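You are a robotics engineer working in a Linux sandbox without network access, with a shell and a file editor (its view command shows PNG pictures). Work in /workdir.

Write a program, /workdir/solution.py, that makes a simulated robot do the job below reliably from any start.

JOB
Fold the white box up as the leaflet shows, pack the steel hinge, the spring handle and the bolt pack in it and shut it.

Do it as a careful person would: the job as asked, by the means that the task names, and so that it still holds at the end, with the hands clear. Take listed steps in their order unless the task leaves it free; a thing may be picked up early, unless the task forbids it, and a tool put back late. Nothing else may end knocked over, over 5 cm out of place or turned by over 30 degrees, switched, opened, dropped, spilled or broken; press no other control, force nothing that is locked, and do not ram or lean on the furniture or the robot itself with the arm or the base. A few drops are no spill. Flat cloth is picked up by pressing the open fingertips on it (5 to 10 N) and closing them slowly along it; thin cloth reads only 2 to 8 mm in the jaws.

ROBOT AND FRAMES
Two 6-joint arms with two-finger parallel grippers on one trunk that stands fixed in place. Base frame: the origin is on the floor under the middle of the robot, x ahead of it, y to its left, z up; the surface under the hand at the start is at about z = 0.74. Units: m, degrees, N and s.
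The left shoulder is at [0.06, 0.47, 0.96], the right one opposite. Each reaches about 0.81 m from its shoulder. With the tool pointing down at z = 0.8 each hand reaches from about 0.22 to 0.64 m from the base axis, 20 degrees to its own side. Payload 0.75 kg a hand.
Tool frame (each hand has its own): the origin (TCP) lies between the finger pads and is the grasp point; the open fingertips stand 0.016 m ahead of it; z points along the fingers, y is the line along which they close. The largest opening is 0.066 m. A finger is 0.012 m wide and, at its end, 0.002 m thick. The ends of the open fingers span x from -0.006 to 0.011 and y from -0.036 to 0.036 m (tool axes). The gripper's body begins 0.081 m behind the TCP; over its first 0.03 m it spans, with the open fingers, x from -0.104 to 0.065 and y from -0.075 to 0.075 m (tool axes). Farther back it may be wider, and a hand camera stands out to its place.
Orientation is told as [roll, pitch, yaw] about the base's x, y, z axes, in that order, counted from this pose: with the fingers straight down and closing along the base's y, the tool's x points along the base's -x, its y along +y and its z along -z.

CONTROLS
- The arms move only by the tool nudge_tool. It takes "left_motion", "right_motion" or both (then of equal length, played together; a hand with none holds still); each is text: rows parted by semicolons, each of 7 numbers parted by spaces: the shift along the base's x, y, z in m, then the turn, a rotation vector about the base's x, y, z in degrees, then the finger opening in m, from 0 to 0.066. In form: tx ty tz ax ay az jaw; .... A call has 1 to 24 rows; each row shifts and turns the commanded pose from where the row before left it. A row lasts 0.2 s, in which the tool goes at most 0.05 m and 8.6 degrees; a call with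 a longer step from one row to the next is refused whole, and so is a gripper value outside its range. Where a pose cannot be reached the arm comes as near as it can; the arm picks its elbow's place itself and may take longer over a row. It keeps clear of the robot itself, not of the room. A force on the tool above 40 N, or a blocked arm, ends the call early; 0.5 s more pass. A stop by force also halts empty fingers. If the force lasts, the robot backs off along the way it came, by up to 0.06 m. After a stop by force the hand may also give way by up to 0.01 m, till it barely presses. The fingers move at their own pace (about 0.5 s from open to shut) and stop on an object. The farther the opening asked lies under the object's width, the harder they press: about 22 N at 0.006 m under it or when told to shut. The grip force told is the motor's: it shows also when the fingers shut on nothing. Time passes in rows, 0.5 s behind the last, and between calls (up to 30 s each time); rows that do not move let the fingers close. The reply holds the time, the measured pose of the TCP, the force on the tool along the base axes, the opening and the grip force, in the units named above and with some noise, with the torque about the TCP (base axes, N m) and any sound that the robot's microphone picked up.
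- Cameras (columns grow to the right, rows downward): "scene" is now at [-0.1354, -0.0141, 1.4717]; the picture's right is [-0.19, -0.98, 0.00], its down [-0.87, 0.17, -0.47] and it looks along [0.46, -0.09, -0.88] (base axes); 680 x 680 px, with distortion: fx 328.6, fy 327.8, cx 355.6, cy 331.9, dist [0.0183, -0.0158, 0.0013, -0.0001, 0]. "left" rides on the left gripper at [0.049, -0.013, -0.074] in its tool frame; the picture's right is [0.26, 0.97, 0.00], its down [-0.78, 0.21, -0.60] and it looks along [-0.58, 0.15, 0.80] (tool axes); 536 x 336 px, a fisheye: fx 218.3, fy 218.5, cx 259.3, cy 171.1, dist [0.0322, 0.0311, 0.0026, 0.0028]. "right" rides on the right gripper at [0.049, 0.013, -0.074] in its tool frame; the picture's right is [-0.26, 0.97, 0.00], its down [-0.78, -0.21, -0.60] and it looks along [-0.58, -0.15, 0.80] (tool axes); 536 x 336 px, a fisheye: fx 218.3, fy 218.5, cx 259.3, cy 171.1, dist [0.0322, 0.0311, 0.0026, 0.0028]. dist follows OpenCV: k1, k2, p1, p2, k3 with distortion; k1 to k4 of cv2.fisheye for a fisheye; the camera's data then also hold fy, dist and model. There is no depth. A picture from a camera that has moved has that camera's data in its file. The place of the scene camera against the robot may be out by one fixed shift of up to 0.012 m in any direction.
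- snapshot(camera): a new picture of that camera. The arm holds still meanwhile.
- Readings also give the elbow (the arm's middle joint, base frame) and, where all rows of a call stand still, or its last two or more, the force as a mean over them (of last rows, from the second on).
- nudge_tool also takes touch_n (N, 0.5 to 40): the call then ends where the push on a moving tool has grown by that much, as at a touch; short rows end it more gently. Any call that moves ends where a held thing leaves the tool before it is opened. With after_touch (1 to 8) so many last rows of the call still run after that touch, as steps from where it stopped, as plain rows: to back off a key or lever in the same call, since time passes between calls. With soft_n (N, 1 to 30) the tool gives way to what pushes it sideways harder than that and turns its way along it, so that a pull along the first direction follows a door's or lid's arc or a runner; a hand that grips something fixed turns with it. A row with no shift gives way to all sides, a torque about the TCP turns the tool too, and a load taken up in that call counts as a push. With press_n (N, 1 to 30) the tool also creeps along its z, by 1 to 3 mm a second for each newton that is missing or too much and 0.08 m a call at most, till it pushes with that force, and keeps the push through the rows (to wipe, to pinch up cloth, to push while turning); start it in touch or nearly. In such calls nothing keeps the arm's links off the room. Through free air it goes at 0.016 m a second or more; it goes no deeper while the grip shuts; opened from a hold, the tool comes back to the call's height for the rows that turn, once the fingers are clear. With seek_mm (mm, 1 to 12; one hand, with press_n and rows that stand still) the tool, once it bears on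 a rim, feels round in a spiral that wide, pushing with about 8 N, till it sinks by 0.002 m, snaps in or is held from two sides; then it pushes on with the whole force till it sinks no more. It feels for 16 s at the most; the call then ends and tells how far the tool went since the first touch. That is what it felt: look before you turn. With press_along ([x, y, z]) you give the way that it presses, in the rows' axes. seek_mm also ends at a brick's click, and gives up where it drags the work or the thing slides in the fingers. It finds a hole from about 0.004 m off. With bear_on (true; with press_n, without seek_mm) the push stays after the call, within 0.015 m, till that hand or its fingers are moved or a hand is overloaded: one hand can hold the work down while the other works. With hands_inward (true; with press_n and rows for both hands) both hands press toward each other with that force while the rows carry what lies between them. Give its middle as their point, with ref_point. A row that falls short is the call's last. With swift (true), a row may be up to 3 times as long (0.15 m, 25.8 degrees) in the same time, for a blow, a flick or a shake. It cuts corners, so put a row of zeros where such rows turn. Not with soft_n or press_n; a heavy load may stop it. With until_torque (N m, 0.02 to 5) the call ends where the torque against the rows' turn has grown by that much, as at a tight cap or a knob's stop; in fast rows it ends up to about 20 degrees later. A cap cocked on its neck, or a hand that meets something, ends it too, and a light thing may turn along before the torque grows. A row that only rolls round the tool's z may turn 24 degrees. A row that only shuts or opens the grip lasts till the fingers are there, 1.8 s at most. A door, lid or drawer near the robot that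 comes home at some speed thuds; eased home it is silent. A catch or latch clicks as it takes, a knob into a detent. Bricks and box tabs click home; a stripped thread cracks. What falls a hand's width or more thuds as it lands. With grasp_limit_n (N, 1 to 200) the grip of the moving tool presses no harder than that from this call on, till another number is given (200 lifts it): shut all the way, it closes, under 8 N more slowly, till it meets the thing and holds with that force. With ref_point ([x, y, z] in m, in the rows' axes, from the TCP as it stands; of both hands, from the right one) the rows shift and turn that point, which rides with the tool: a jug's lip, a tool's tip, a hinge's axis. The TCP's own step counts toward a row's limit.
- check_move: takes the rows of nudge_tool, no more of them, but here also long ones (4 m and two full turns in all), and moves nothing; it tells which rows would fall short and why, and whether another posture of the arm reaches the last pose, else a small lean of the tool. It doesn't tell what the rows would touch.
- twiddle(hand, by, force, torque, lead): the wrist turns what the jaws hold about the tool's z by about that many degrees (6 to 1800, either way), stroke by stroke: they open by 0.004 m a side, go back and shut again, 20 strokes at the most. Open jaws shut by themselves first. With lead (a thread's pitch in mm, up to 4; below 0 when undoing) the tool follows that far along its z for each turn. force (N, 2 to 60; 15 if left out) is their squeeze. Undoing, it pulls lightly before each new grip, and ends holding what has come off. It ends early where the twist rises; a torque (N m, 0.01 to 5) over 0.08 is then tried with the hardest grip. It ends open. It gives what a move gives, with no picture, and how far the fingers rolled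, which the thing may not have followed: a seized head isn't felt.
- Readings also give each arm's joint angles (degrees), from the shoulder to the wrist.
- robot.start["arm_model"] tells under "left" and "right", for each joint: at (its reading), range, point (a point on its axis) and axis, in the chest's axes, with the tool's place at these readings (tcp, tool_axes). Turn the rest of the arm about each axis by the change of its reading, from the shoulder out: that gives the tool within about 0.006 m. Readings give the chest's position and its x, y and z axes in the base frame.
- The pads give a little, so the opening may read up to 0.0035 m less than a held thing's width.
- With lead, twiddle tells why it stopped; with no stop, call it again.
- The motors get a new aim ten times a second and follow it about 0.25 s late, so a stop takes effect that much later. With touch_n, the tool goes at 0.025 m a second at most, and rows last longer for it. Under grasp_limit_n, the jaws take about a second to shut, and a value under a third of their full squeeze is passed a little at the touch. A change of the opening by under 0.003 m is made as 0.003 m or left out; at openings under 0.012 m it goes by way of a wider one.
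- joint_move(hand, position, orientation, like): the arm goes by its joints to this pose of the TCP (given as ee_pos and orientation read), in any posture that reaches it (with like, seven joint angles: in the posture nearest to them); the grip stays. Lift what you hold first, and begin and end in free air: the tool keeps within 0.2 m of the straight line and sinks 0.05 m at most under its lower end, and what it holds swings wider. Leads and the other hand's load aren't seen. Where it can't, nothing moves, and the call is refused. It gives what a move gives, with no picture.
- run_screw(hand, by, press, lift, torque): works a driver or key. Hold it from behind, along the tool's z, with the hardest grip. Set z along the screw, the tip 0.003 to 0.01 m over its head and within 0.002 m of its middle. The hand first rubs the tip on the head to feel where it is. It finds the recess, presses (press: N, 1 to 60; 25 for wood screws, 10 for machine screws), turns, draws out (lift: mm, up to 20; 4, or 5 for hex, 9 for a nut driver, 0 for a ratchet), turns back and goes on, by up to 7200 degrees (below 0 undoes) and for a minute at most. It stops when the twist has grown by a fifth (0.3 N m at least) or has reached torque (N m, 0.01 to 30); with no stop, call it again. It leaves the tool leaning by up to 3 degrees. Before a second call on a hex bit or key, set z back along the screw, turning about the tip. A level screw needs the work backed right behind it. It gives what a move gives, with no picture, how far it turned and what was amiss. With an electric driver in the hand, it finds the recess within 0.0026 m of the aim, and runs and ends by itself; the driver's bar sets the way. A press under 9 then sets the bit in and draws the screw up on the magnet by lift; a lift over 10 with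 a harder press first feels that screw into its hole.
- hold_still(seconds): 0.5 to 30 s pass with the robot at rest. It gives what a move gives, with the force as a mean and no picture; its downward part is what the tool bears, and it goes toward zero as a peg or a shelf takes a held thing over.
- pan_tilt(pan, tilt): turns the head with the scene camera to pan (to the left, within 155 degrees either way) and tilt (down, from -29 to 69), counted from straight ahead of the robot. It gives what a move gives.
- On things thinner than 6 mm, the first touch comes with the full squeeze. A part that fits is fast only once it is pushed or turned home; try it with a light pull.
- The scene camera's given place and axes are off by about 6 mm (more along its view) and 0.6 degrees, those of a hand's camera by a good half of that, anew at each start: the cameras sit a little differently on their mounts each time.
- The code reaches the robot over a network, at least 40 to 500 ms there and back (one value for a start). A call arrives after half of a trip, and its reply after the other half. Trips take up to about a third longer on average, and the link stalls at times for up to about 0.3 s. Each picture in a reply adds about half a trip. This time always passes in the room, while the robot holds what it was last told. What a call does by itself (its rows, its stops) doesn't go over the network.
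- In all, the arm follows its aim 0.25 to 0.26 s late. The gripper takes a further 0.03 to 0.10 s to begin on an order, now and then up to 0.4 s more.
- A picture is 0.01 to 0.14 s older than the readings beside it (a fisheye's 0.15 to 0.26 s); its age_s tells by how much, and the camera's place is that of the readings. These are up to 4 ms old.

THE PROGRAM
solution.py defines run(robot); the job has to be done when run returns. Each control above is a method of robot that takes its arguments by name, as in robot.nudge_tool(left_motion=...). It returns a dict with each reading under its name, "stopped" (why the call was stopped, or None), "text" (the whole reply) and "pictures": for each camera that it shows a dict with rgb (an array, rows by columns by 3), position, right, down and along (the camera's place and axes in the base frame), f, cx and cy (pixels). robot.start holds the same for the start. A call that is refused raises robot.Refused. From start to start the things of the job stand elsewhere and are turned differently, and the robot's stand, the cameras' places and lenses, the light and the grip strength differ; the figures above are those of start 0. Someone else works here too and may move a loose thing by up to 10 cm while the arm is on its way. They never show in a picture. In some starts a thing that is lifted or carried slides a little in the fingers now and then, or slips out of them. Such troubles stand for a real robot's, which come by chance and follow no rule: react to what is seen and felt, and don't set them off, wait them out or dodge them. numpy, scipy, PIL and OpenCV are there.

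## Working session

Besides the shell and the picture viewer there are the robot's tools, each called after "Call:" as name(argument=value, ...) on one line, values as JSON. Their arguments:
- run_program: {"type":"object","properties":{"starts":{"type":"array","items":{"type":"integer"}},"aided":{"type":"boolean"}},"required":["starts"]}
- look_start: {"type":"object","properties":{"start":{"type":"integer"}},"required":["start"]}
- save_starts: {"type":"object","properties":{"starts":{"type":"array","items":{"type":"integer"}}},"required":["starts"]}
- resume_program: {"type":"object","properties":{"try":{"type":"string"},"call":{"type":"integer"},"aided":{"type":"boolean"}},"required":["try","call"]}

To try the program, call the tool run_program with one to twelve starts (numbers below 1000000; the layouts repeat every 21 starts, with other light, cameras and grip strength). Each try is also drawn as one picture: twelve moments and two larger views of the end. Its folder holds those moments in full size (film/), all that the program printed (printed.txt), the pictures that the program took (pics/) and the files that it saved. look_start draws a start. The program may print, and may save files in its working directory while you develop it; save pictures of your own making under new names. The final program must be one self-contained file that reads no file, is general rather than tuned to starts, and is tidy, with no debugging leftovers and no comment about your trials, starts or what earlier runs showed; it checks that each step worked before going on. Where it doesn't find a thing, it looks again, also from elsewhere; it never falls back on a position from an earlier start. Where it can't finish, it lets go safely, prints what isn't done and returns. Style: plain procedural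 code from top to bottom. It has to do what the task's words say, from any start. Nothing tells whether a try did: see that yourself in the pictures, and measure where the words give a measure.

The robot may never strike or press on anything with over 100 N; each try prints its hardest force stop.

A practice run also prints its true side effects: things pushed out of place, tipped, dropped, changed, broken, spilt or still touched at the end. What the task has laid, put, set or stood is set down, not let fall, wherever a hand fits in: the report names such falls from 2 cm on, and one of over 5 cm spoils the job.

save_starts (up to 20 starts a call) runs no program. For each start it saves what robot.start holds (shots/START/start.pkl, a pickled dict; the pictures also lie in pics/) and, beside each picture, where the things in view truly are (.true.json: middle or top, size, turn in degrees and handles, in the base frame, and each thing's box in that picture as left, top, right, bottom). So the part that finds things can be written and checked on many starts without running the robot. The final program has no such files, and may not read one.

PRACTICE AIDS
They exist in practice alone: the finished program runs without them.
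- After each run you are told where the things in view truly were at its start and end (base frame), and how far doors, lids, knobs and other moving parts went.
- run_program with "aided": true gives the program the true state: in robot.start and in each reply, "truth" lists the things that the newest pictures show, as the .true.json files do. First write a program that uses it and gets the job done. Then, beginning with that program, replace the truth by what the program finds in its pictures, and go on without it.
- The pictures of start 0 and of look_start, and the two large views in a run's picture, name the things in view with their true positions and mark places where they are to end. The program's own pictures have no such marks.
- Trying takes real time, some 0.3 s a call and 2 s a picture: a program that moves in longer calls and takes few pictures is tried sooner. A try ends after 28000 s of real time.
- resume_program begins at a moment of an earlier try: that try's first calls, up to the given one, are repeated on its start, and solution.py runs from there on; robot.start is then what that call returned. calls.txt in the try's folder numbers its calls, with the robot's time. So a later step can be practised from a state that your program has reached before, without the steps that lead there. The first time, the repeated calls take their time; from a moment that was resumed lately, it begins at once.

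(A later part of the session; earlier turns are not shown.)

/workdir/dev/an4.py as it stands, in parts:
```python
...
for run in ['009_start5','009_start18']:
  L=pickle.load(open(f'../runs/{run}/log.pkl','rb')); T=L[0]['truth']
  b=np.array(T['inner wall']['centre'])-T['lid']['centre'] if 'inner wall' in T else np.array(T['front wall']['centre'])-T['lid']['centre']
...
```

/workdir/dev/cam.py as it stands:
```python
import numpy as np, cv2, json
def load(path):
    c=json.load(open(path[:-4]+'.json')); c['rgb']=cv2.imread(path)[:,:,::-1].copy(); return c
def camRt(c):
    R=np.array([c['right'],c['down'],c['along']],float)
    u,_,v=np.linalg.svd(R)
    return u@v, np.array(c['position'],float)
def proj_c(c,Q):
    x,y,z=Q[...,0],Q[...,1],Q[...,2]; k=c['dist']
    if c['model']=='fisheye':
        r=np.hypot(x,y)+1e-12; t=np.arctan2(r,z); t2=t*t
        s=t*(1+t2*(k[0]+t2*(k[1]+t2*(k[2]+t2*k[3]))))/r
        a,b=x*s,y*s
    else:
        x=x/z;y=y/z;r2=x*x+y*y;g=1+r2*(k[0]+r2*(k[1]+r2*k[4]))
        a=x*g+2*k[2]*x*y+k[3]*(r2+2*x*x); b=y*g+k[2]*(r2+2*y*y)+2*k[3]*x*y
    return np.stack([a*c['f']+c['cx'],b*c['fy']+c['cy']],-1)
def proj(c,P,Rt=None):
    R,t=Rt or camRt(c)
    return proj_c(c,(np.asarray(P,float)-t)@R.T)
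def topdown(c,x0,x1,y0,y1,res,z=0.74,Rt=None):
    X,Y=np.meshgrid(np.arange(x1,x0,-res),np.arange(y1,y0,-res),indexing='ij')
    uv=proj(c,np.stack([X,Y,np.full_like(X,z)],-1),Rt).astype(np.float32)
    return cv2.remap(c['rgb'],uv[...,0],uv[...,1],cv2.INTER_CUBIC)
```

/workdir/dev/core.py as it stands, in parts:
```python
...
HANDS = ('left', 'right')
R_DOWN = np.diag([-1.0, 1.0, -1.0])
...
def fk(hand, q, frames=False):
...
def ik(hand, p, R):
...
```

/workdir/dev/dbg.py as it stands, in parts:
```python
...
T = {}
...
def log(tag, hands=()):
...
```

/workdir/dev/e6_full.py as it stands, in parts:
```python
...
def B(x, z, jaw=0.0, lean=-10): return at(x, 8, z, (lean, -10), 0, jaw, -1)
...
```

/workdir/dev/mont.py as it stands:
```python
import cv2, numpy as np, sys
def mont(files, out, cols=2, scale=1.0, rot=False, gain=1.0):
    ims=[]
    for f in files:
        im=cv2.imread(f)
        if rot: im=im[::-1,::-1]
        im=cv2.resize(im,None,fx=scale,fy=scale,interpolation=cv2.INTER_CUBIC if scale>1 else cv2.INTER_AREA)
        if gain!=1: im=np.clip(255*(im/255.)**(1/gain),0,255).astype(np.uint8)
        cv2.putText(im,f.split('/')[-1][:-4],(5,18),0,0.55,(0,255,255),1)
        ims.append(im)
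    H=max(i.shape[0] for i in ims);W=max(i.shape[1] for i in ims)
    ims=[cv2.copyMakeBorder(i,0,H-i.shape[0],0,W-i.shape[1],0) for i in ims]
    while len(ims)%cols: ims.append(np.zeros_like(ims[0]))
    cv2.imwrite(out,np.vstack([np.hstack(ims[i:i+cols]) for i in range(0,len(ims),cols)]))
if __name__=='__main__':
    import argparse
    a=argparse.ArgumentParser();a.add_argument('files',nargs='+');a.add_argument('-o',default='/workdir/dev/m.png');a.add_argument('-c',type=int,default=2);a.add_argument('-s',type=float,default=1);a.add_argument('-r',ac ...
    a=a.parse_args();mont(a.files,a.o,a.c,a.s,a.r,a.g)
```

View /workdir/dev/m.png

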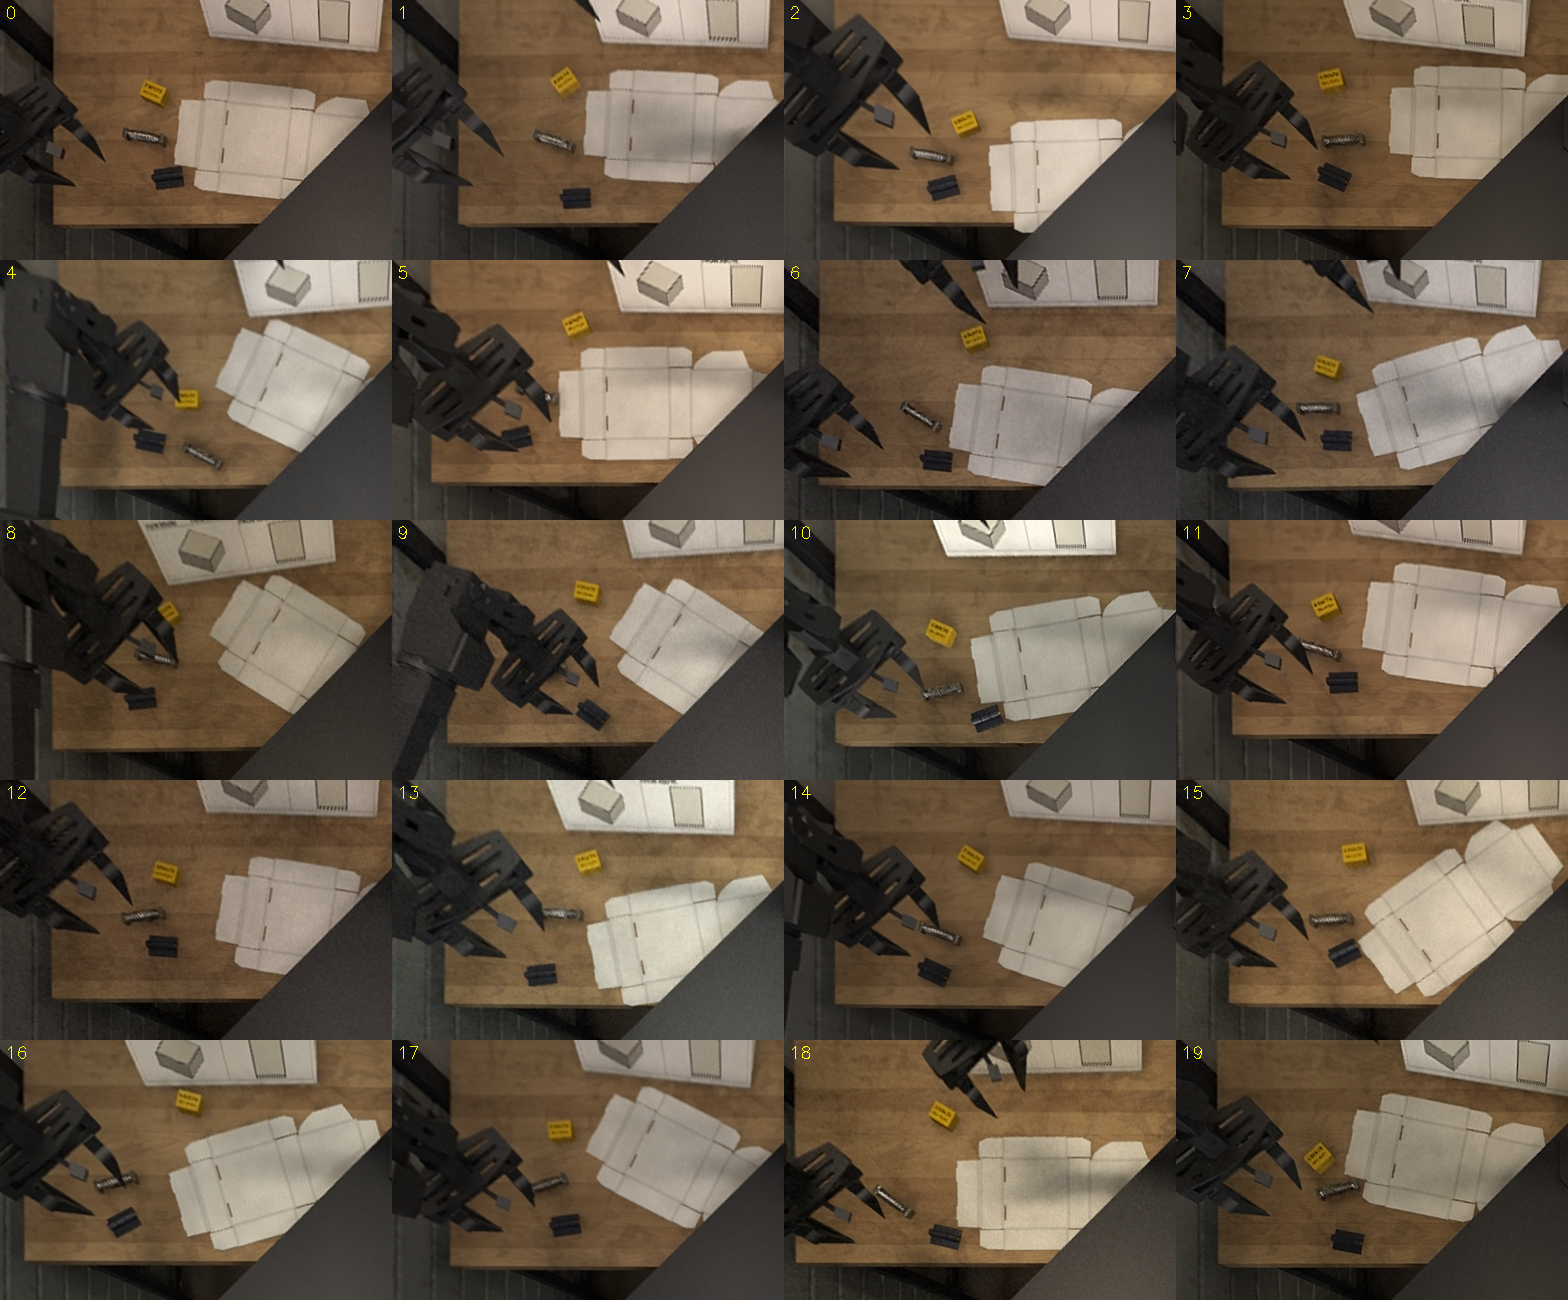

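```bash
cd /workdir/dev; ls -la --time-style=full-iso ../runs/0{28,31,35,36,38,50,51}*/{solution.py,printed.txt,log.pkl} | awk '{print $7,$9}' | cut -c1-8,19- | tr '\n' ' '; echo; ls ../runs/0{28,29,30,31,35,36,38,50,51}*/pics/*.png | sed 's/..\/runs\///;s/_start5\/pics//' | tr '\n' ' '; python3 - <<'E'
import json,glob
for s in range(20):
    t=json.load(open(glob.glob(f'/workdir/shots/{s}/pics/*scene.true.json')[0]))['things']
    d={x['name']:x for x in t}; print(d['white box']['centre'][2],d['steel hinge']['size'],d['spring handle']['size'],d['bolt pack']['size'],end='; ') if s%4==0 else print(d['white box']['centre'][2],end=' ')
E
```

```text
03:03:58 ../runs/028_start5/log.pkl 03:03:56 ../runs/028_start5/printed.txt 02:59:18 ../runs/028_start5/solution.py 03:32:18 ../runs/031_start5/log.pkl 03:32:16 ../runs/031_start5/printed.txt 03:27:37 ../runs/031_start5/solution.py 03:43:54 ../runs/035_start5/log.pkl 03:43:52 ../runs/035_start5/printed.txt 03:43:11 ../runs/035_start5/solution.py 03:52:04 ../runs/036_start5/log.pkl 03:52:02 ../runs/036_start5/printed.txt 03:49:44 ../runs/036_start5/solution.py 04:00:41 ../runs/038_start5/log.pkl 04:00:39 ../runs/038_start5/printed.txt 03:59:08 ../runs/038_start5/solution.py 04:33:59 ../runs/050_start5/log.pkl 04:33:58 ../runs/050_start5/printed.txt 04:32:57 ../runs/050_start5/solution.py 04:37:02 ../runs/051_start5/log.pkl 04:37:02 ../runs/051_start5/printed.txt 04:35:07 ../runs/051_start5/solution.py 
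028/014_scene.png 028/020_right.png 028/105_scene.png 028/114_scene.png 028/119_scene.png 028/120_right.png 029/107_scene.png 029/108_scene.png 029/123_scene.png 029/124_right.png 030/108_scene.png 030/109_scene.png 030/128_scene.png 030/129_right.png 031/015_scene.png 031/016_scene.png 031/022_right.png 031/115_scene.png 031/134_scene.png 031/135_right.png 035/143_scene.png 035/156_scene.png 035/157_left.png 036/159_left.png 036/160_scene.png 036/174_scene.png 036/203_scene.png 038/206_scene.png 038/207_scene.png 038/210_scene.png 038/244_scene.png 038/257_scene.png 050/247_scene.png 050/248_scene.png 050/255_scene.png 050/268_scene.png 051/270_scene.png 051/271_scene.png 051/283_scene.png 051/293_scene.png 051/294_left.png 0.741 [0.07, 0.05, 0.018] [0.1, 0.024, 0.024] [0.055, 0.04, 0.02]; 0.741 0.741 0.741 0.741 [0.07, 0.05, 0.018] [0.1, 0.024, 0.024] [0.055, 0.04, 0.02]; 0.742 0.741 0.741 0.741 [0.07, 0.05, 0.018] [0.1, 0.024, 0.024] [0.055, 0.04, 0.02]; 0.741 0.741 0.741 0.741 [0.07, 0.05, 0.018] [0.1, 0.024, 0.024] [0.055, 0.04, 0.02]; 0.741 0.741 0.741 0.741 [0.07, 0.05, 0.018] [0.1, 0.024, 0.024] [0.055, 0.04, 0.02]; 0.741 0.741 0.741 
```

```bash
cd /workdir/dev; cat > v2.py <<'E'
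from cam import *
import glob
F='031/016 031/115 035/156 036/174 036/203 038/257 050/255 050/268 051/293'.split()
ims=[]
for f in F:
    p=glob.glob('../runs/%s*/pics/%s_scene.png'%tuple(f.split('/')))[0]; c=load(p)
    u,v=proj(c,[0.36,-0.03,0.80]).astype(int)
    im=cv2.resize(c['rgb'][v-80:v+70,u-85:u+95,::-1],None,fx=3,fy=3,interpolation=cv2.INTER_CUBIC)
    cv2.putText(im,f,(5,18),0,0.55,(0,255,255),1); ims.append(im)
cv2.imwrite('m.png',np.vstack([np.hstack(ims[i:i+3]) for i in range(0,9,3)]))
E
python3 v2.py
```

```text
(no output)
```

View /workdir/dev/m.png

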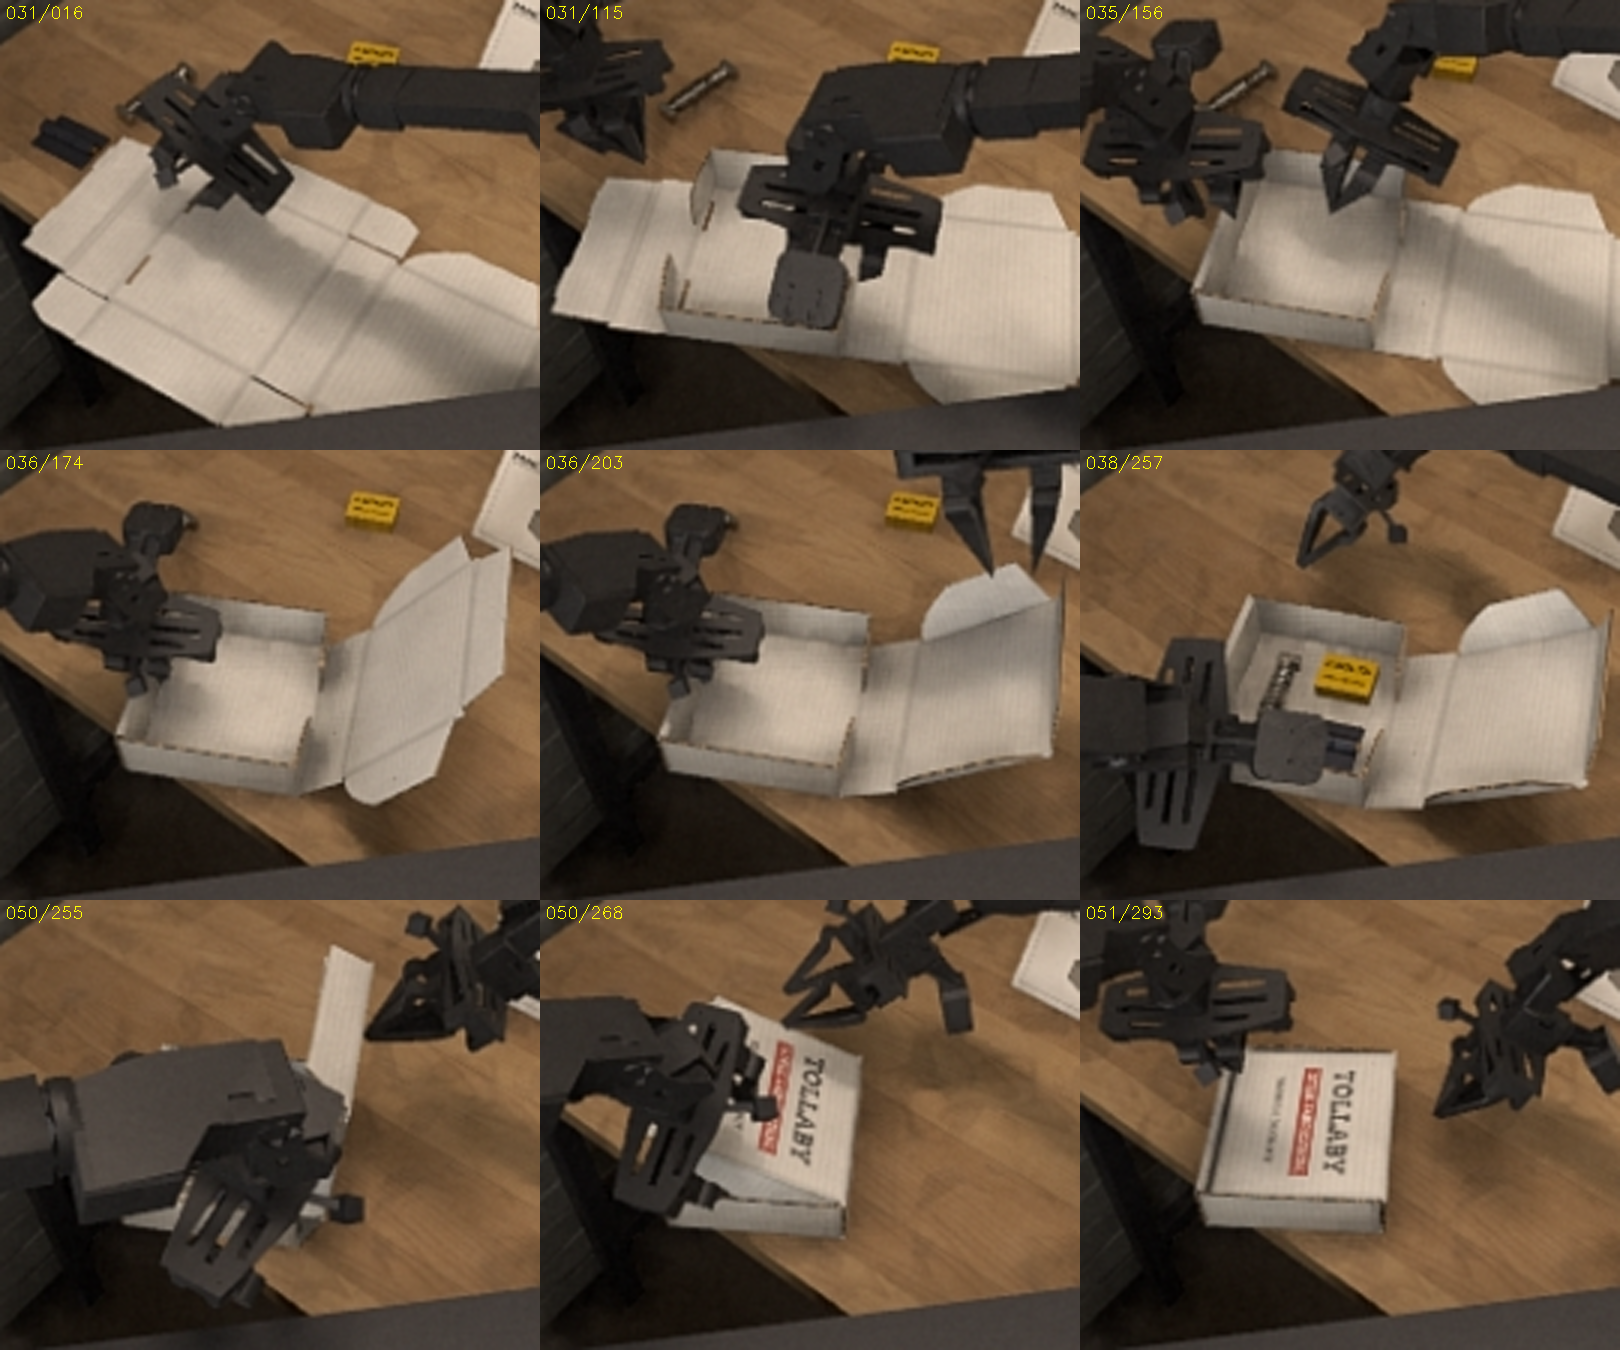

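```bash
cd /workdir/dev; python3 mont.py ../shots/{0,4,9,13}/pics/*left.png -c 2 -s 1.5 -r -g 1.3; cat ../shots/0/pics/*left.json; echo; cat ../shots/4/pics/*left.json
```

```text
{"position": [0.3539, 0.0979, 1.0416], "right": [-0.2509, 0.9678, 0.0159], "down": [0.7844, 0.1937, 0.5893], "along": [0.5673, 0.1604, -0.8078], "f": 218.3, "cx": 259.3, "cy": 171.1, "fy": 218.5, "dist": [0.0322, 0.0311, 0.0026, 0.0028], "model": "fisheye", "age_s": 0.212}
{"position": [0.3029, -0.0122, 1.0392], "right": [-0.2509, 0.9678, 0.0193], "down": [0.7814, 0.1908, 0.5941], "along": [0.5712, 0.1641, -0.8042], "f": 218.3, "cx": 259.3, "cy": 171.1, "fy": 218.5, "dist": [0.0322, 0.0311, 0.0026, 0.0028], "model": "fisheye", "age_s": 0.187}
```

View /workdir/dev/m.png

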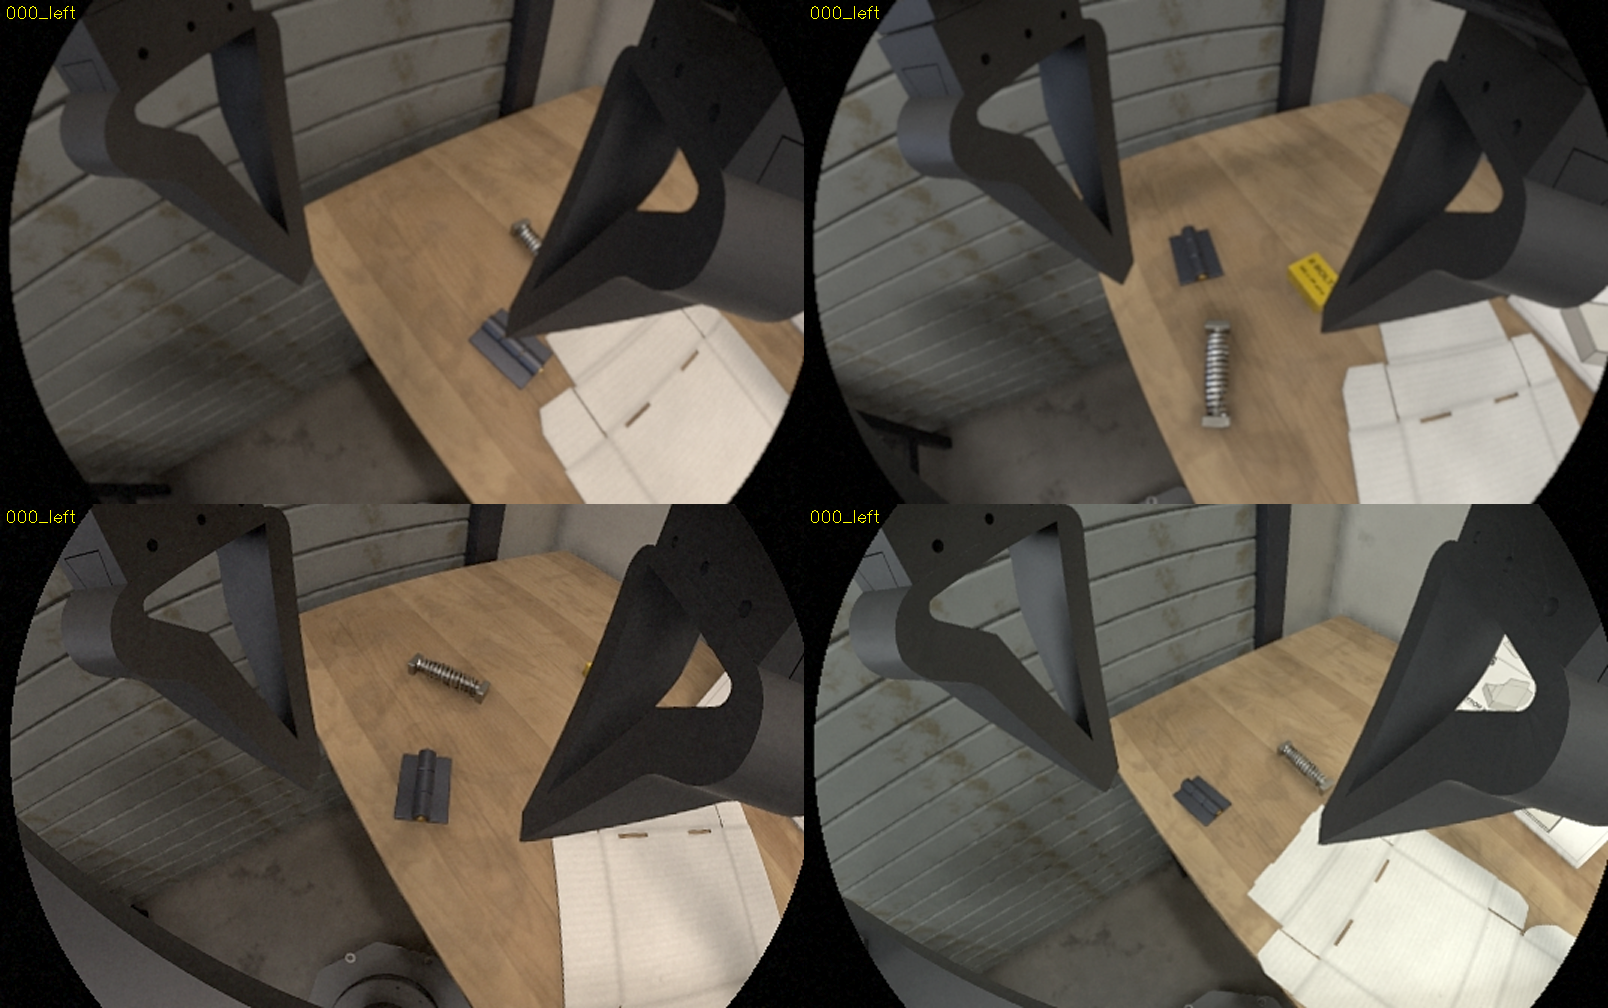

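```bash
cd /workdir/dev; sed -n 1,12p an2.py; time python3 an4.py; python3 - <<'E'
import pickle
s=pickle.load(open('../shots/0/start.pkl','rb'))
print(s.keys()); print([(j['at'],j['range']) for j in s['arm_model']['right']['joints']] if 'joints' in s['arm_model']['right'] else s['arm_model']['right'])
E
```

```text
from core import *
import pickle,sys
np.set_printoptions(precision=2,suppress=True,linewidth=200)
def qmeas(h,r): return ik(h,*reading(h,r))[0]
def grav(h,q):
    p,R,ax,pt=fk(h,q,True)
    pts=[(0.5*(pt[1]+pt[2]),0.8,2),(0.5*(pt[2]+pt[3]),0.8,3),(pt[3]+0.08*R[:,2],0.9,6)]
    return np.array([sum(m*9.81*np.cross(c-pt[j],[0,0,-1])@ax[j] for c,m,n in pts if j<n) for j in range(6)])
for run in sys.argv[1:]:
  L=[l for l in pickle.load(open(f'../runs/{run}/log.pkl','rb')) if 'cmd' in l and 'snap' not in l]
  for h in HANDS:
    Q=np.array([qmeas(h,l['rep']) for l in L]); C=np.array([ik(h,*l['cmd'][h][:2])[0] for l in L])
009_start5 left mount [ 47.55 -13.05 -73.71]
   off+mount med 0.92 off [-0.5   0.11 -0.25  0.51  1.72 -0.79] mount [-0.38 -0.36 -0.03 -0.62  8.38  4.  ] flex [ 0.  0. -0. -0.] lash [-0.  0.] 
   +flex med 0.80 off [-0.46  0.88 -0.99  0.39  1.41 -0.76] mount [-0.32 -0.42 -0.06  0.06  7.34  3.17] flex [-0.06  0.11 -0.01  2.49] lash [0. 0.] 
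   +lash med 0.76 off [-0.49  1.46 -1.99  0.34  1.99 -0.75] mount [-0.24 -0.36 -0.06  0.15  7.27  2.37] flex [-0.11  0.35 -2.51  2.77] lash [ 0.38 -0.61] 
   +base med 0.69 off [-0.11 -0.56 -0.91  0.48  2.12 -0.53] mount [-0.18 -0.42 -0.04 -0.2   7.12  4.34] flex [-0.01  0.47 -2.43  2.48] lash [ 0.49 -0.74] [-7.54  1.42  0.47]
     per pic [0.91 0.92 0.93 0.39 0.46 0.54 1.4  0.88 0.33 0.86 0.54 1.12 0.46 0.58]
009_start5 right mount [ 47.36  12.17 -74.2 ]
   off+mount med 0.67 off [-1.05  0.69 -0.82  2.19  1.36 -2.05] mount [-0.09 -0.01  0.   -0.64 -0.63 -5.57] flex [-0.  0.  0.  0.] lash [0. 0.] 
   +flex med 0.59 off [-1.08  0.28 -1.78  2.21  1.63 -2.12] mount [-0.05  0.05  0.03 -0.61 -0.39 -2.36] flex [-0.    0.31  0.85  1.85] lash [-0.  0.] 
   +lash med 0.57 off [-1.07  0.56 -1.58  2.22  1.61 -2.11] mount [-0.01 -0.   -0.01 -0.33 -0.71 -2.59] flex [-0.03  0.24  0.16  3.03] lash [ 0.14 -0.23] 
   +base med 0.57 off [-1.06  0.51 -1.54  2.22  1.64 -2.11] mount [-0.   -0.   -0.01 -0.32 -0.72 -2.97] flex [-0.03  0.23  0.06  2.92] lash [ 0.14 -0.22] [0.04 0.07 0.68]
     per pic [0.74 0.6  0.26 1.08 0.5  0.46 0.94 0.53 0.59 0.55 0.89 0.31 0.54 0.61]
009_start18 left mount [ 48.12 -12.07 -74.  ]
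   off+mount med 0.49 off [ 1.01  0.17 -0.2  -3.62  0.3  -0.83] mount [ 0.01 -0.04 -0.2  -2.68 -1.72  1.17] flex [0. 0. 0. 0.] lash [0. 0.] 
   +flex med 0.40 off [ 1.03  0.69 -0.47 -3.64  0.17 -0.76] mount [ 0.06 -0.03 -0.25 -2.48 -1.94  1.06] flex [-0.05  0.05  0.03  0.66] lash [-0. -0.] 
   +lash med 0.39 off [ 1.03  0.63 -0.36 -3.66  4.62 -0.77] mount [ 0.08 -0.04 -0.23 -2.49 -1.94  1.02] flex [-0.05  0.03  0.13  0.92] lash [-0.04 -4.53] 
   +base med 0.33 off [ 0.95 -0.13  0.19 -3.62  0.46 -0.89] mount [ 0.08 -0.06 -0.2  -2.06 -1.91 -0.11] flex [-0.    0.06  0.18  0.34] lash [-0.01 -0.31] [-1.08  3.82  0.05]
     per pic [0.28 0.4  0.39 0.43 0.42 0.3  0.27 0.34 0.53 0.36 0.29 0.24 0.22 0.24]
009_start18 right mount [ 49.82  12.48 -74.47]
   off+mount med 0.48 off [-0.18  0.04 -0.02 -0.15  0.55  1.76] mount [-0.25 -0.05 -0.12 -7.47 -0.78  7.14] flex [-0.  0.  0.  0.] lash [0. 0.] 
   +flex med 0.43 off [-0.1   0.78 -0.07 -0.28  0.54  1.85] mount [-0.12 -0.07 -0.18 -6.92 -0.86  5.68] flex [-0.06 -0.04 -0.96 -0.23] lash [0. 0.] 
   +lash med 0.38 off [-0.14  0.57 -0.11 -0.2   0.49  1.8 ] mount [-0.19 -0.07 -0.12 -7.24 -1.08  5.6 ] flex [-0.04 -0.01 -1.66 -1.56] lash [0.13 0.23] 
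   +base med 0.37 off [ 0.19 -0.03  0.3  -0.11  0.45  2.01] mount [-0.22 -0.12 -0.18 -7.18 -1.19  6.28] flex [ 0.   -0.02 -1.03 -0.91] lash [0.09 0.17] [-3.31  0.91  0.25]
     per pic [0.91 0.37 0.8  0.49 0.46 0.33 0.33 0.73 0.3  0.4  0.36 0.25 0.14 0.45]
dict_keys(['stopped', 'text', 'clock', 'left_ee_pos', 'left_orientation', 'left_contact_force', 'left_moment', 'left_opening', 'left_grasp_force', 'left_joint angles', 'left_elbow', 'right_ee_pos', 'right_orientation', 'right_contact_force', 'right_moment', 'right_opening', 'right_grasp_force', 'right_joint angles', 'right_elbow', 'chest position', 'chest axes', 'head pan, tilt', 'pictures', 'arm_model'])
{'at': [20.58, 9.92, 0.0, 85.78, 0.1, 85.14, 20.35], 'range': [[-175.0, 175.0], [-104.0, 70.0], [0.0, 0.0], [2.0, 178.0], [-175.0, 175.0], [-105.0, 126.0], [-175.0, 175.0]], 'point': [[0.06, -0.47, -0.0481], [0.06, -0.47, 0.0], [0.06, -0.47, 0.0], [0.1633, -0.4312, 0.2853], [0.3496, -0.3613, 0.2654], [0.4428, -0.3263, 0.2555], [0.4413, -0.3266, 0.1507]], 'axis': [[0.0, 0.0, 1.0], [-0.3515, 0.9362, 0.0], [0.0, 0.0, 0.0], [-0.3515, 0.9362, 0.0], [0.9316, 0.3498, -0.0993], [-0.3514, 0.9362, 0.0018], [-0.0143, -0.0034, -0.9999]], 'slides': [False, False, False, False, False, False, False], 'tcp': [0.44, -0.327, 0.0558], 'tool_axes': [[-0.9999, -0.0031, 0.0135], [-0.0031, 1.0, -0.0034], [-0.0135, -0.0034, -0.9999]]}
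real	0m14.146s
user	0m24.442s
sys	0m0.277s
```

```bash
cd /workdir/dev; cat > an7.py <<'E'
from core import *
import pickle,cam
np.set_printoptions(precision=1,suppress=True,linewidth=200)
def reading(h,rep): return np.array(rep[h+"_ee_pos"],float), Rot.from_euler("xyz",rep[h+"_orientation"],degrees=True).as_matrix()@R_DOWN
rows=[]
for h in HANDS:
  ims=[]
  for s in range(20):
    st=pickle.load(open(f'../shots/{s}/start.pkl','rb')); c=st['pictures'][h]; p,R=reading(h,st); R0,t0=cam.camRt(c)
    if s<6: print(h,s,R.T@(t0-p)*1000,(R0@R)[2]*100,c['f'],c['cx'],c['cy'])
    tile=[]
    for sy in(-1,1):
        uv=cam.proj(c,p+R@[0.003,sy*0.034,0.016]); 
        M=np.array([[4,0,80-4*uv[0]],[0,4,80-4*uv[1]]])
        im=cv2.warpAffine(np.asarray(c['rgb'])[:,:,::-1].copy(),M,(160,160),flags=cv2.INTER_CUBIC); im=(255*(im/255)**0.6).astype(np.uint8); cv2.circle(im,(80,80),2,(0,0,255),-1); tile.append(im)
    ims.append(np.hstack(tile))
  rows+=[np.hstack(ims[i:i+5]) for i in range(0,20,5)]
cv2.imwrite('m.png',np.vstack(rows))
E
python3 an7.py
```

```text
left 0 [ 47.6 -13.3 -73.7] [-57.6  15.4  80.3] 218.3 259.3 171.1
left 1 [ 48.7 -13.6 -73.9] [-57.7  15.3  80.2] 218.3 259.3 171.1
left 2 [ 47.8 -12.4 -73.5] [-57.6  15.2  80.4] 218.3 259.3 171.1
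left 3 [ 47.6 -12.1 -73.8] [-57.8  15.3  80.1] 218.3 259.3 171.1
left 4 [ 49.6 -12.6 -73.7] [-57.7  15.5  80.2] 218.3 259.3 171.1
left 5 [ 49.5 -13.  -73.8] [-57.8  15.3  80.2] 218.3 259.3 171.1
right 0 [ 47.6  13.1 -74.4] [-57.6 -15.3  80.3] 218.3 259.3 171.1
right 1 [ 47.9  12.2 -74.3] [-57.6 -15.3  80.3] 218.3 259.3 171.1
right 2 [ 48.5  13.8 -74.5] [-57.6 -15.3  80.3] 218.3 259.3 171.1
right 3 [ 48.1  13.9 -74.5] [-57.9 -15.3  80.1] 218.3 259.3 171.1
right 4 [ 49.3  11.8 -74.4] [-57.8 -15.   80.2] 218.3 259.3 171.1
right 5 [ 49.2  12.2 -74.5] [-57.8 -15.3  80.2] 218.3 259.3 171.1
```

View /workdir/dev/m.png

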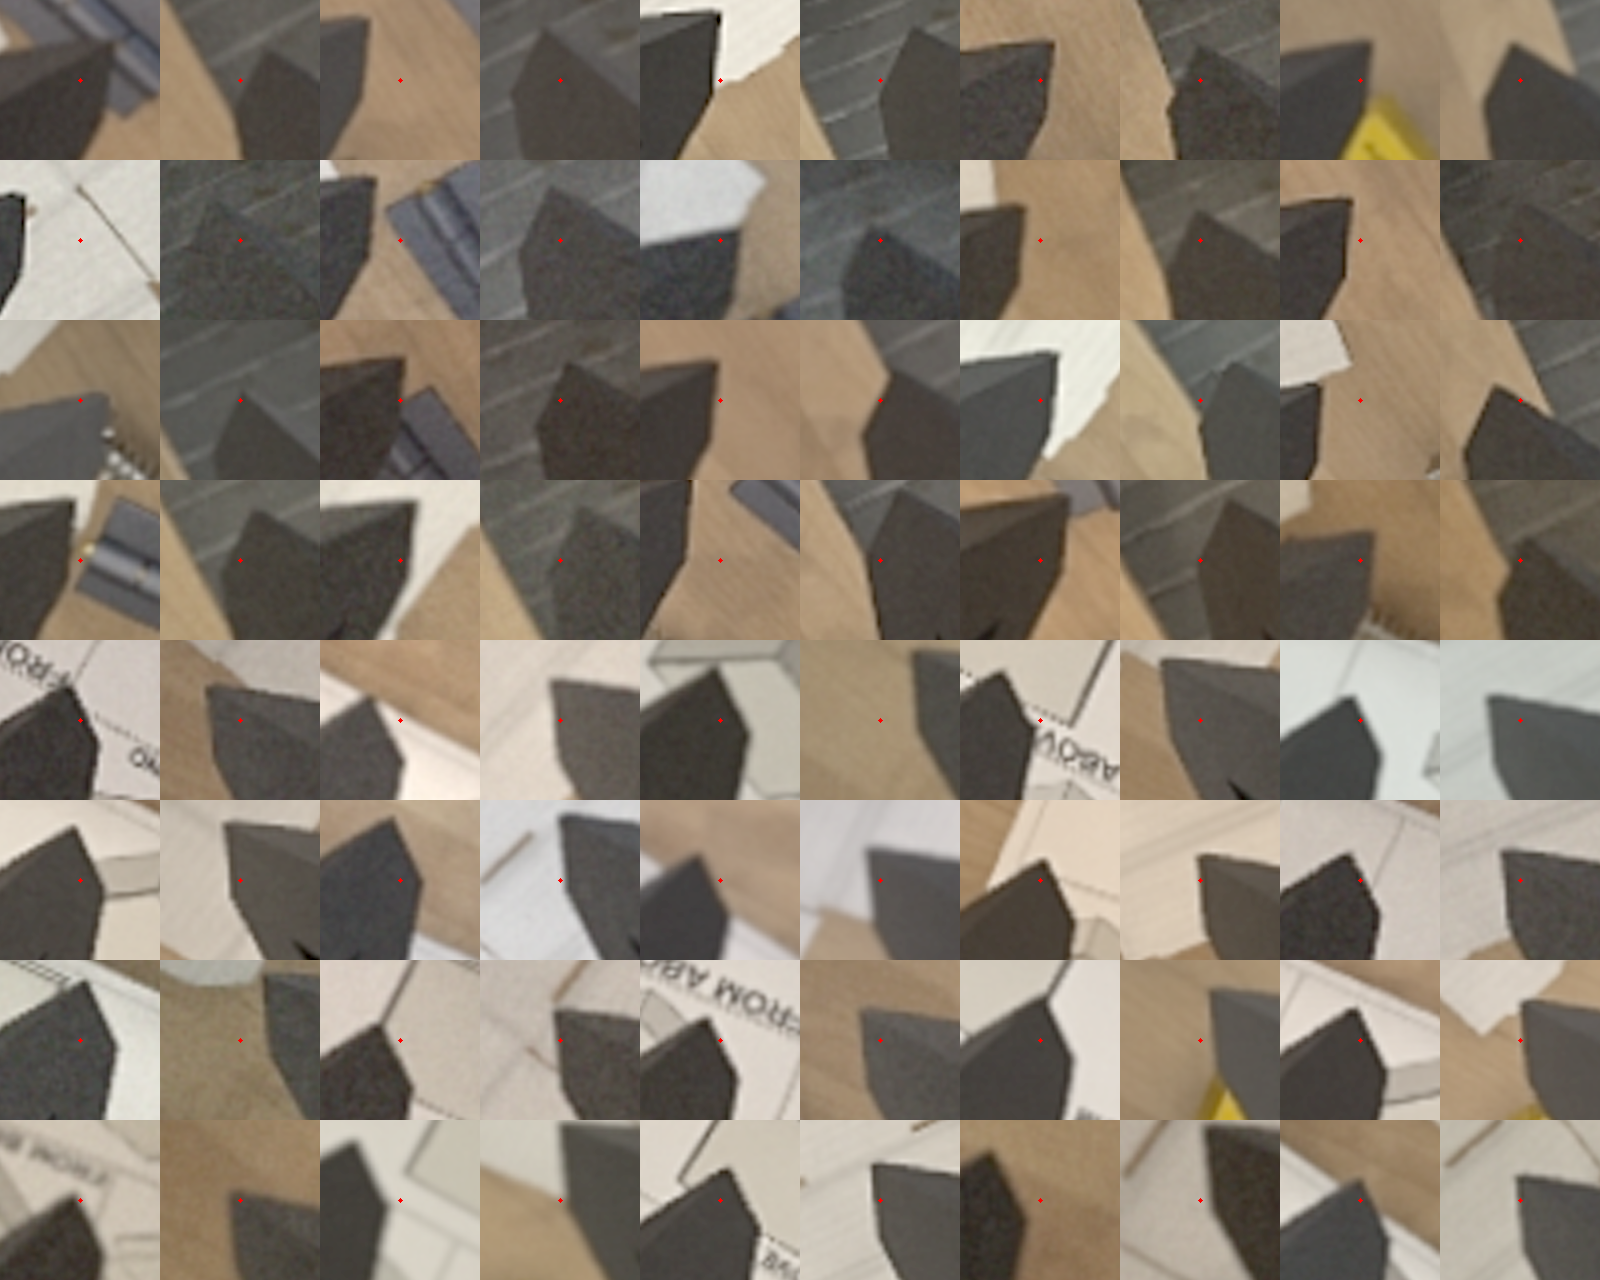

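```bash
cd /workdir/dev; cat > an8.py <<'E'
from core import *
import pickle,cam
np.set_printoptions(precision=1,suppress=True,linewidth=200)
def reading(h,rep): return np.array(rep[h+"_ee_pos"],float), Rot.from_euler("xyz",rep[h+"_orientation"],degrees=True).as_matrix()@R_DOWN
L=pickle.load(open('../runs/009_start5/log.pkl','rb'))
for h in HANDS:
  for l in [l for l in L if l.get('snap')==h][:14:2]:
    c=l['pic']; p,R=reading(h,l['rep']); R0,t0=cam.camRt(c); im=np.asarray(c['rgb']).astype(float)
    uv=cam.proj(c,p+R@[0.003,-0.05,-0.01]).astype(int)
    print(h,R.T@(t0-p)*1000,(R0@R)[2]*100,l['rep'][h+'_orientation'],ik(h,p,R)[0],np.array(l['rep'][h+'_joint angles']),np.percentile(im.reshape(-1,3),98,axis=0))
E
python3 an8.py
```

```text
left [ 47.6 -13.1 -73.7] [-57.7  15.2  80.2] [22.5, 7.1, -153.2] [ 59.7  40.7  76.2  -8.1  40.3 -89.8] [ 59.7  40.9   0.   76.1  -8.1  40.3 -89.8] [231. 232. 219.]
left [ 48.1 -13.4 -73.9] [-57.6  15.2  80.3] [8.3, -7.6, -121.4] [ 58.   34.4  67.5   3.2  67.4 -63.8] [ 58.   34.5   0.   67.3   3.2  67.4 -63.8] [202. 199. 185.]
left [ 48.6 -14.1 -72.5] [-57.5  15.2  80.4] [9.2, -5.5, -81.4] [ 56.4  45.9  45.8  -6.1  79.5 -23.9] [ 56.4  46.1   0.   45.6  -6.2  79.6 -23.9] [219. 219. 206.]
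left [ 48.9 -13.4 -74.5] [-57.7  15.5  80.2] [5.9, -8.6, -83.6] [ 59.8  39.8  67.2  -2.2  62.8 -22.5] [ 59.7  39.9   0.   67.1  -2.2  62.8 -22.7] [227. 226. 211.]
left [ 49.1 -13.6 -73.3] [-57.7  15.3  80.3] [-29.4, -9.4, -49.5] [ 53.9  49.5  64.1  33.8  59.4 -13.9] [ 53.9  49.6   0.   64.   33.7  59.4 -13.9] [236. 236. 223.]
left [ 48.5 -14.1 -73.5] [-57.6  15.3  80.3] [0.1, -14.3, -85.4] [ 58.5  26.6  84.8   7.6  56.  -30.5] [ 58.5  26.7   0.   84.7   7.6  56.1 -30.4] [220. 220. 206.]
left [ 49.5 -13.4 -73.5] [-57.8  15.2  80.2] [-40.8, -18.2, -21.3] [55.9 32.7 86.2 48.6 32.6 -7.6] [55.9 32.9  0.  86.  48.6 32.6 -7.6] [233. 232. 218.]
right [ 47.4  12.2 -74.2] [-57.8 -15.3  80.1] [0.1, -7.1, -80.1] [ 49.6  40.1  62.9  -5.6  81.5 130.7] [ 49.6  40.2   0.   62.9  -5.5  81.4 130.7] [227. 212. 190.]
right [ 48.4  11.7 -74.2] [-57.8 -15.1  80.2] [-2.7, 3.3, -39.8] [49.1 36.9 67.4  3.3 78.5 88.1] [49.1 37.   0.  67.3  3.3 78.4 88. ] [236. 219. 195.]
right [ 48.6  14.2 -74.1] [-57.6 -15.2  80.3] [18.7, 20.9, 176.6] [  61.4   36.    73.9  -26.6   80.6 -104.9] [  61.4   36.1    0.    73.8  -26.7   80.6 -105. ] [229. 213. 189.]
right [ 48.9  12.  -74.3] [-57.8 -15.1  80.2] [11.8, 11.0, 6.3] [38.1 37.5 78.1 17.  68.4 26.1] [38.1 37.6  0.  77.9 17.1 68.4 26. ] [232. 215. 191.]
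right [ 48.9  13.2 -74.3] [-57.6 -15.4  80.3] [5.1, 33.2, 171.9] [ 54.6  29.7  90.5 -39.6  55.5 -93.9] [ 54.6  29.8   0.   90.3 -39.6  55.6 -94. ] [213. 197. 175.]
right [ 49.4  11.7 -73.8] [-57.8 -15.4  80.1] [3.8, 3.5, 20.1] [46.8 36.6 80.9  5.5 64.  24.4] [46.8 36.8  0.  80.7  5.5 64.  24.3] [224. 208. 185.]
right [ 47.9  12.  -74.3] [-57.6 -15.2  80.3] [-11.0, -1.3, -57.4] [ 49.1  54.3  49.1   1.9  87.4 106.4] [ 49.1  54.5   0.   49.    2.   87.5 106.3] [214. 198. 177.]
```

```bash
cd /workdir/dev; cat > an8.py <<'E'
from core import *
import pickle,cam
np.set_printoptions(precision=2,suppress=True,linewidth=200)
def reading(h,rep): return np.array(rep[h+"_ee_pos"],float), Rot.from_euler("xyz",rep[h+"_orientation"],degrees=True).as_matrix()@R_DOWN
for run in ('009_start5','009_start18'):
 L=pickle.load(open(f'../runs/{run}/log.pkl','rb'))
 for h in HANDS:
  A=[];B=[];C=[]
  for l in [l for l in L if l.get('snap')==h]:
    c=l['pic']; p,R=reading(h,l['rep']); R0,t0=cam.camRt(c)
    q=np.delete(l['rep'][h+'_joint angles'],2); pq,Rq=fk(h,q)
    A.append(np.r_[(p-pq)*1000,Rot.from_matrix(R@Rq.T).as_rotvec(degrees=True)]);B.append(np.r_[Rq.T@(t0-pq)*1000]);C.append(R.T@(t0-p)*1000)
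  print(run,h,'ee-fk',np.mean(A,0),np.std(A,0),'cam-fk',np.mean(B,0),np.std(B,0),'cam-ee',np.mean(C,0),np.std(C,0))
  if h=='right' and run=='009_start5': print(np.array(A)[:,:3].T)
E
python3 an8.py
```

```text
009_start5 left ee-fk [-0.44  0.23  0.58 -0.03  0.03  0.02] [0.31 0.21 0.29 0.04 0.04 0.04] cam-fk [ 48.58 -13.72 -74.23] [0.88 0.68 0.54] cam-ee [ 48.52 -13.45 -73.62] [0.72 0.46 0.49]
009_start5 right ee-fk [-0.33 -0.27  0.51 -0.01  0.   -0.05] [0.3  0.19 0.32 0.06 0.07 0.04] cam-fk [ 48.84  12.71 -74.74] [1.02 1.19 0.3 ] cam-ee [ 48.7   12.56 -74.3 ] [0.72 0.83 0.25]
[[ 0.09 -0.59 -0.41 -0.35 -0.09 -0.18 -0.61 -0.53 -0.53 -0.61 -0.81 -0.05  0.28 -0.28]
 [-0.44 -0.18 -0.37 -0.19 -0.31 -0.21 -0.3  -0.71 -0.03 -0.   -0.19 -0.47 -0.32 -0.04]
 [ 0.94  0.29  0.44  0.32  0.6   0.4   0.05 -0.1   0.27  0.59  0.9   0.92  0.85  0.59]]
009_start18 left ee-fk [-0.29  0.43  0.49 -0.    0.    0.03] [0.38 0.14 0.25 0.07 0.05 0.06] cam-fk [ 48.26 -12.92 -74.15] [0.83 0.99 0.39] cam-ee [ 48.31 -12.85 -73.54] [0.71 0.77 0.33]
009_start18 right ee-fk [-0.3  -0.25  0.37  0.02 -0.01 -0.06] [0.27 0.27 0.21 0.06 0.05 0.04] cam-fk [ 49.19  12.83 -74.75] [1.13 1.04 0.36] cam-ee [ 49.01  12.78 -74.47] [0.94 0.81 0.26]
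```

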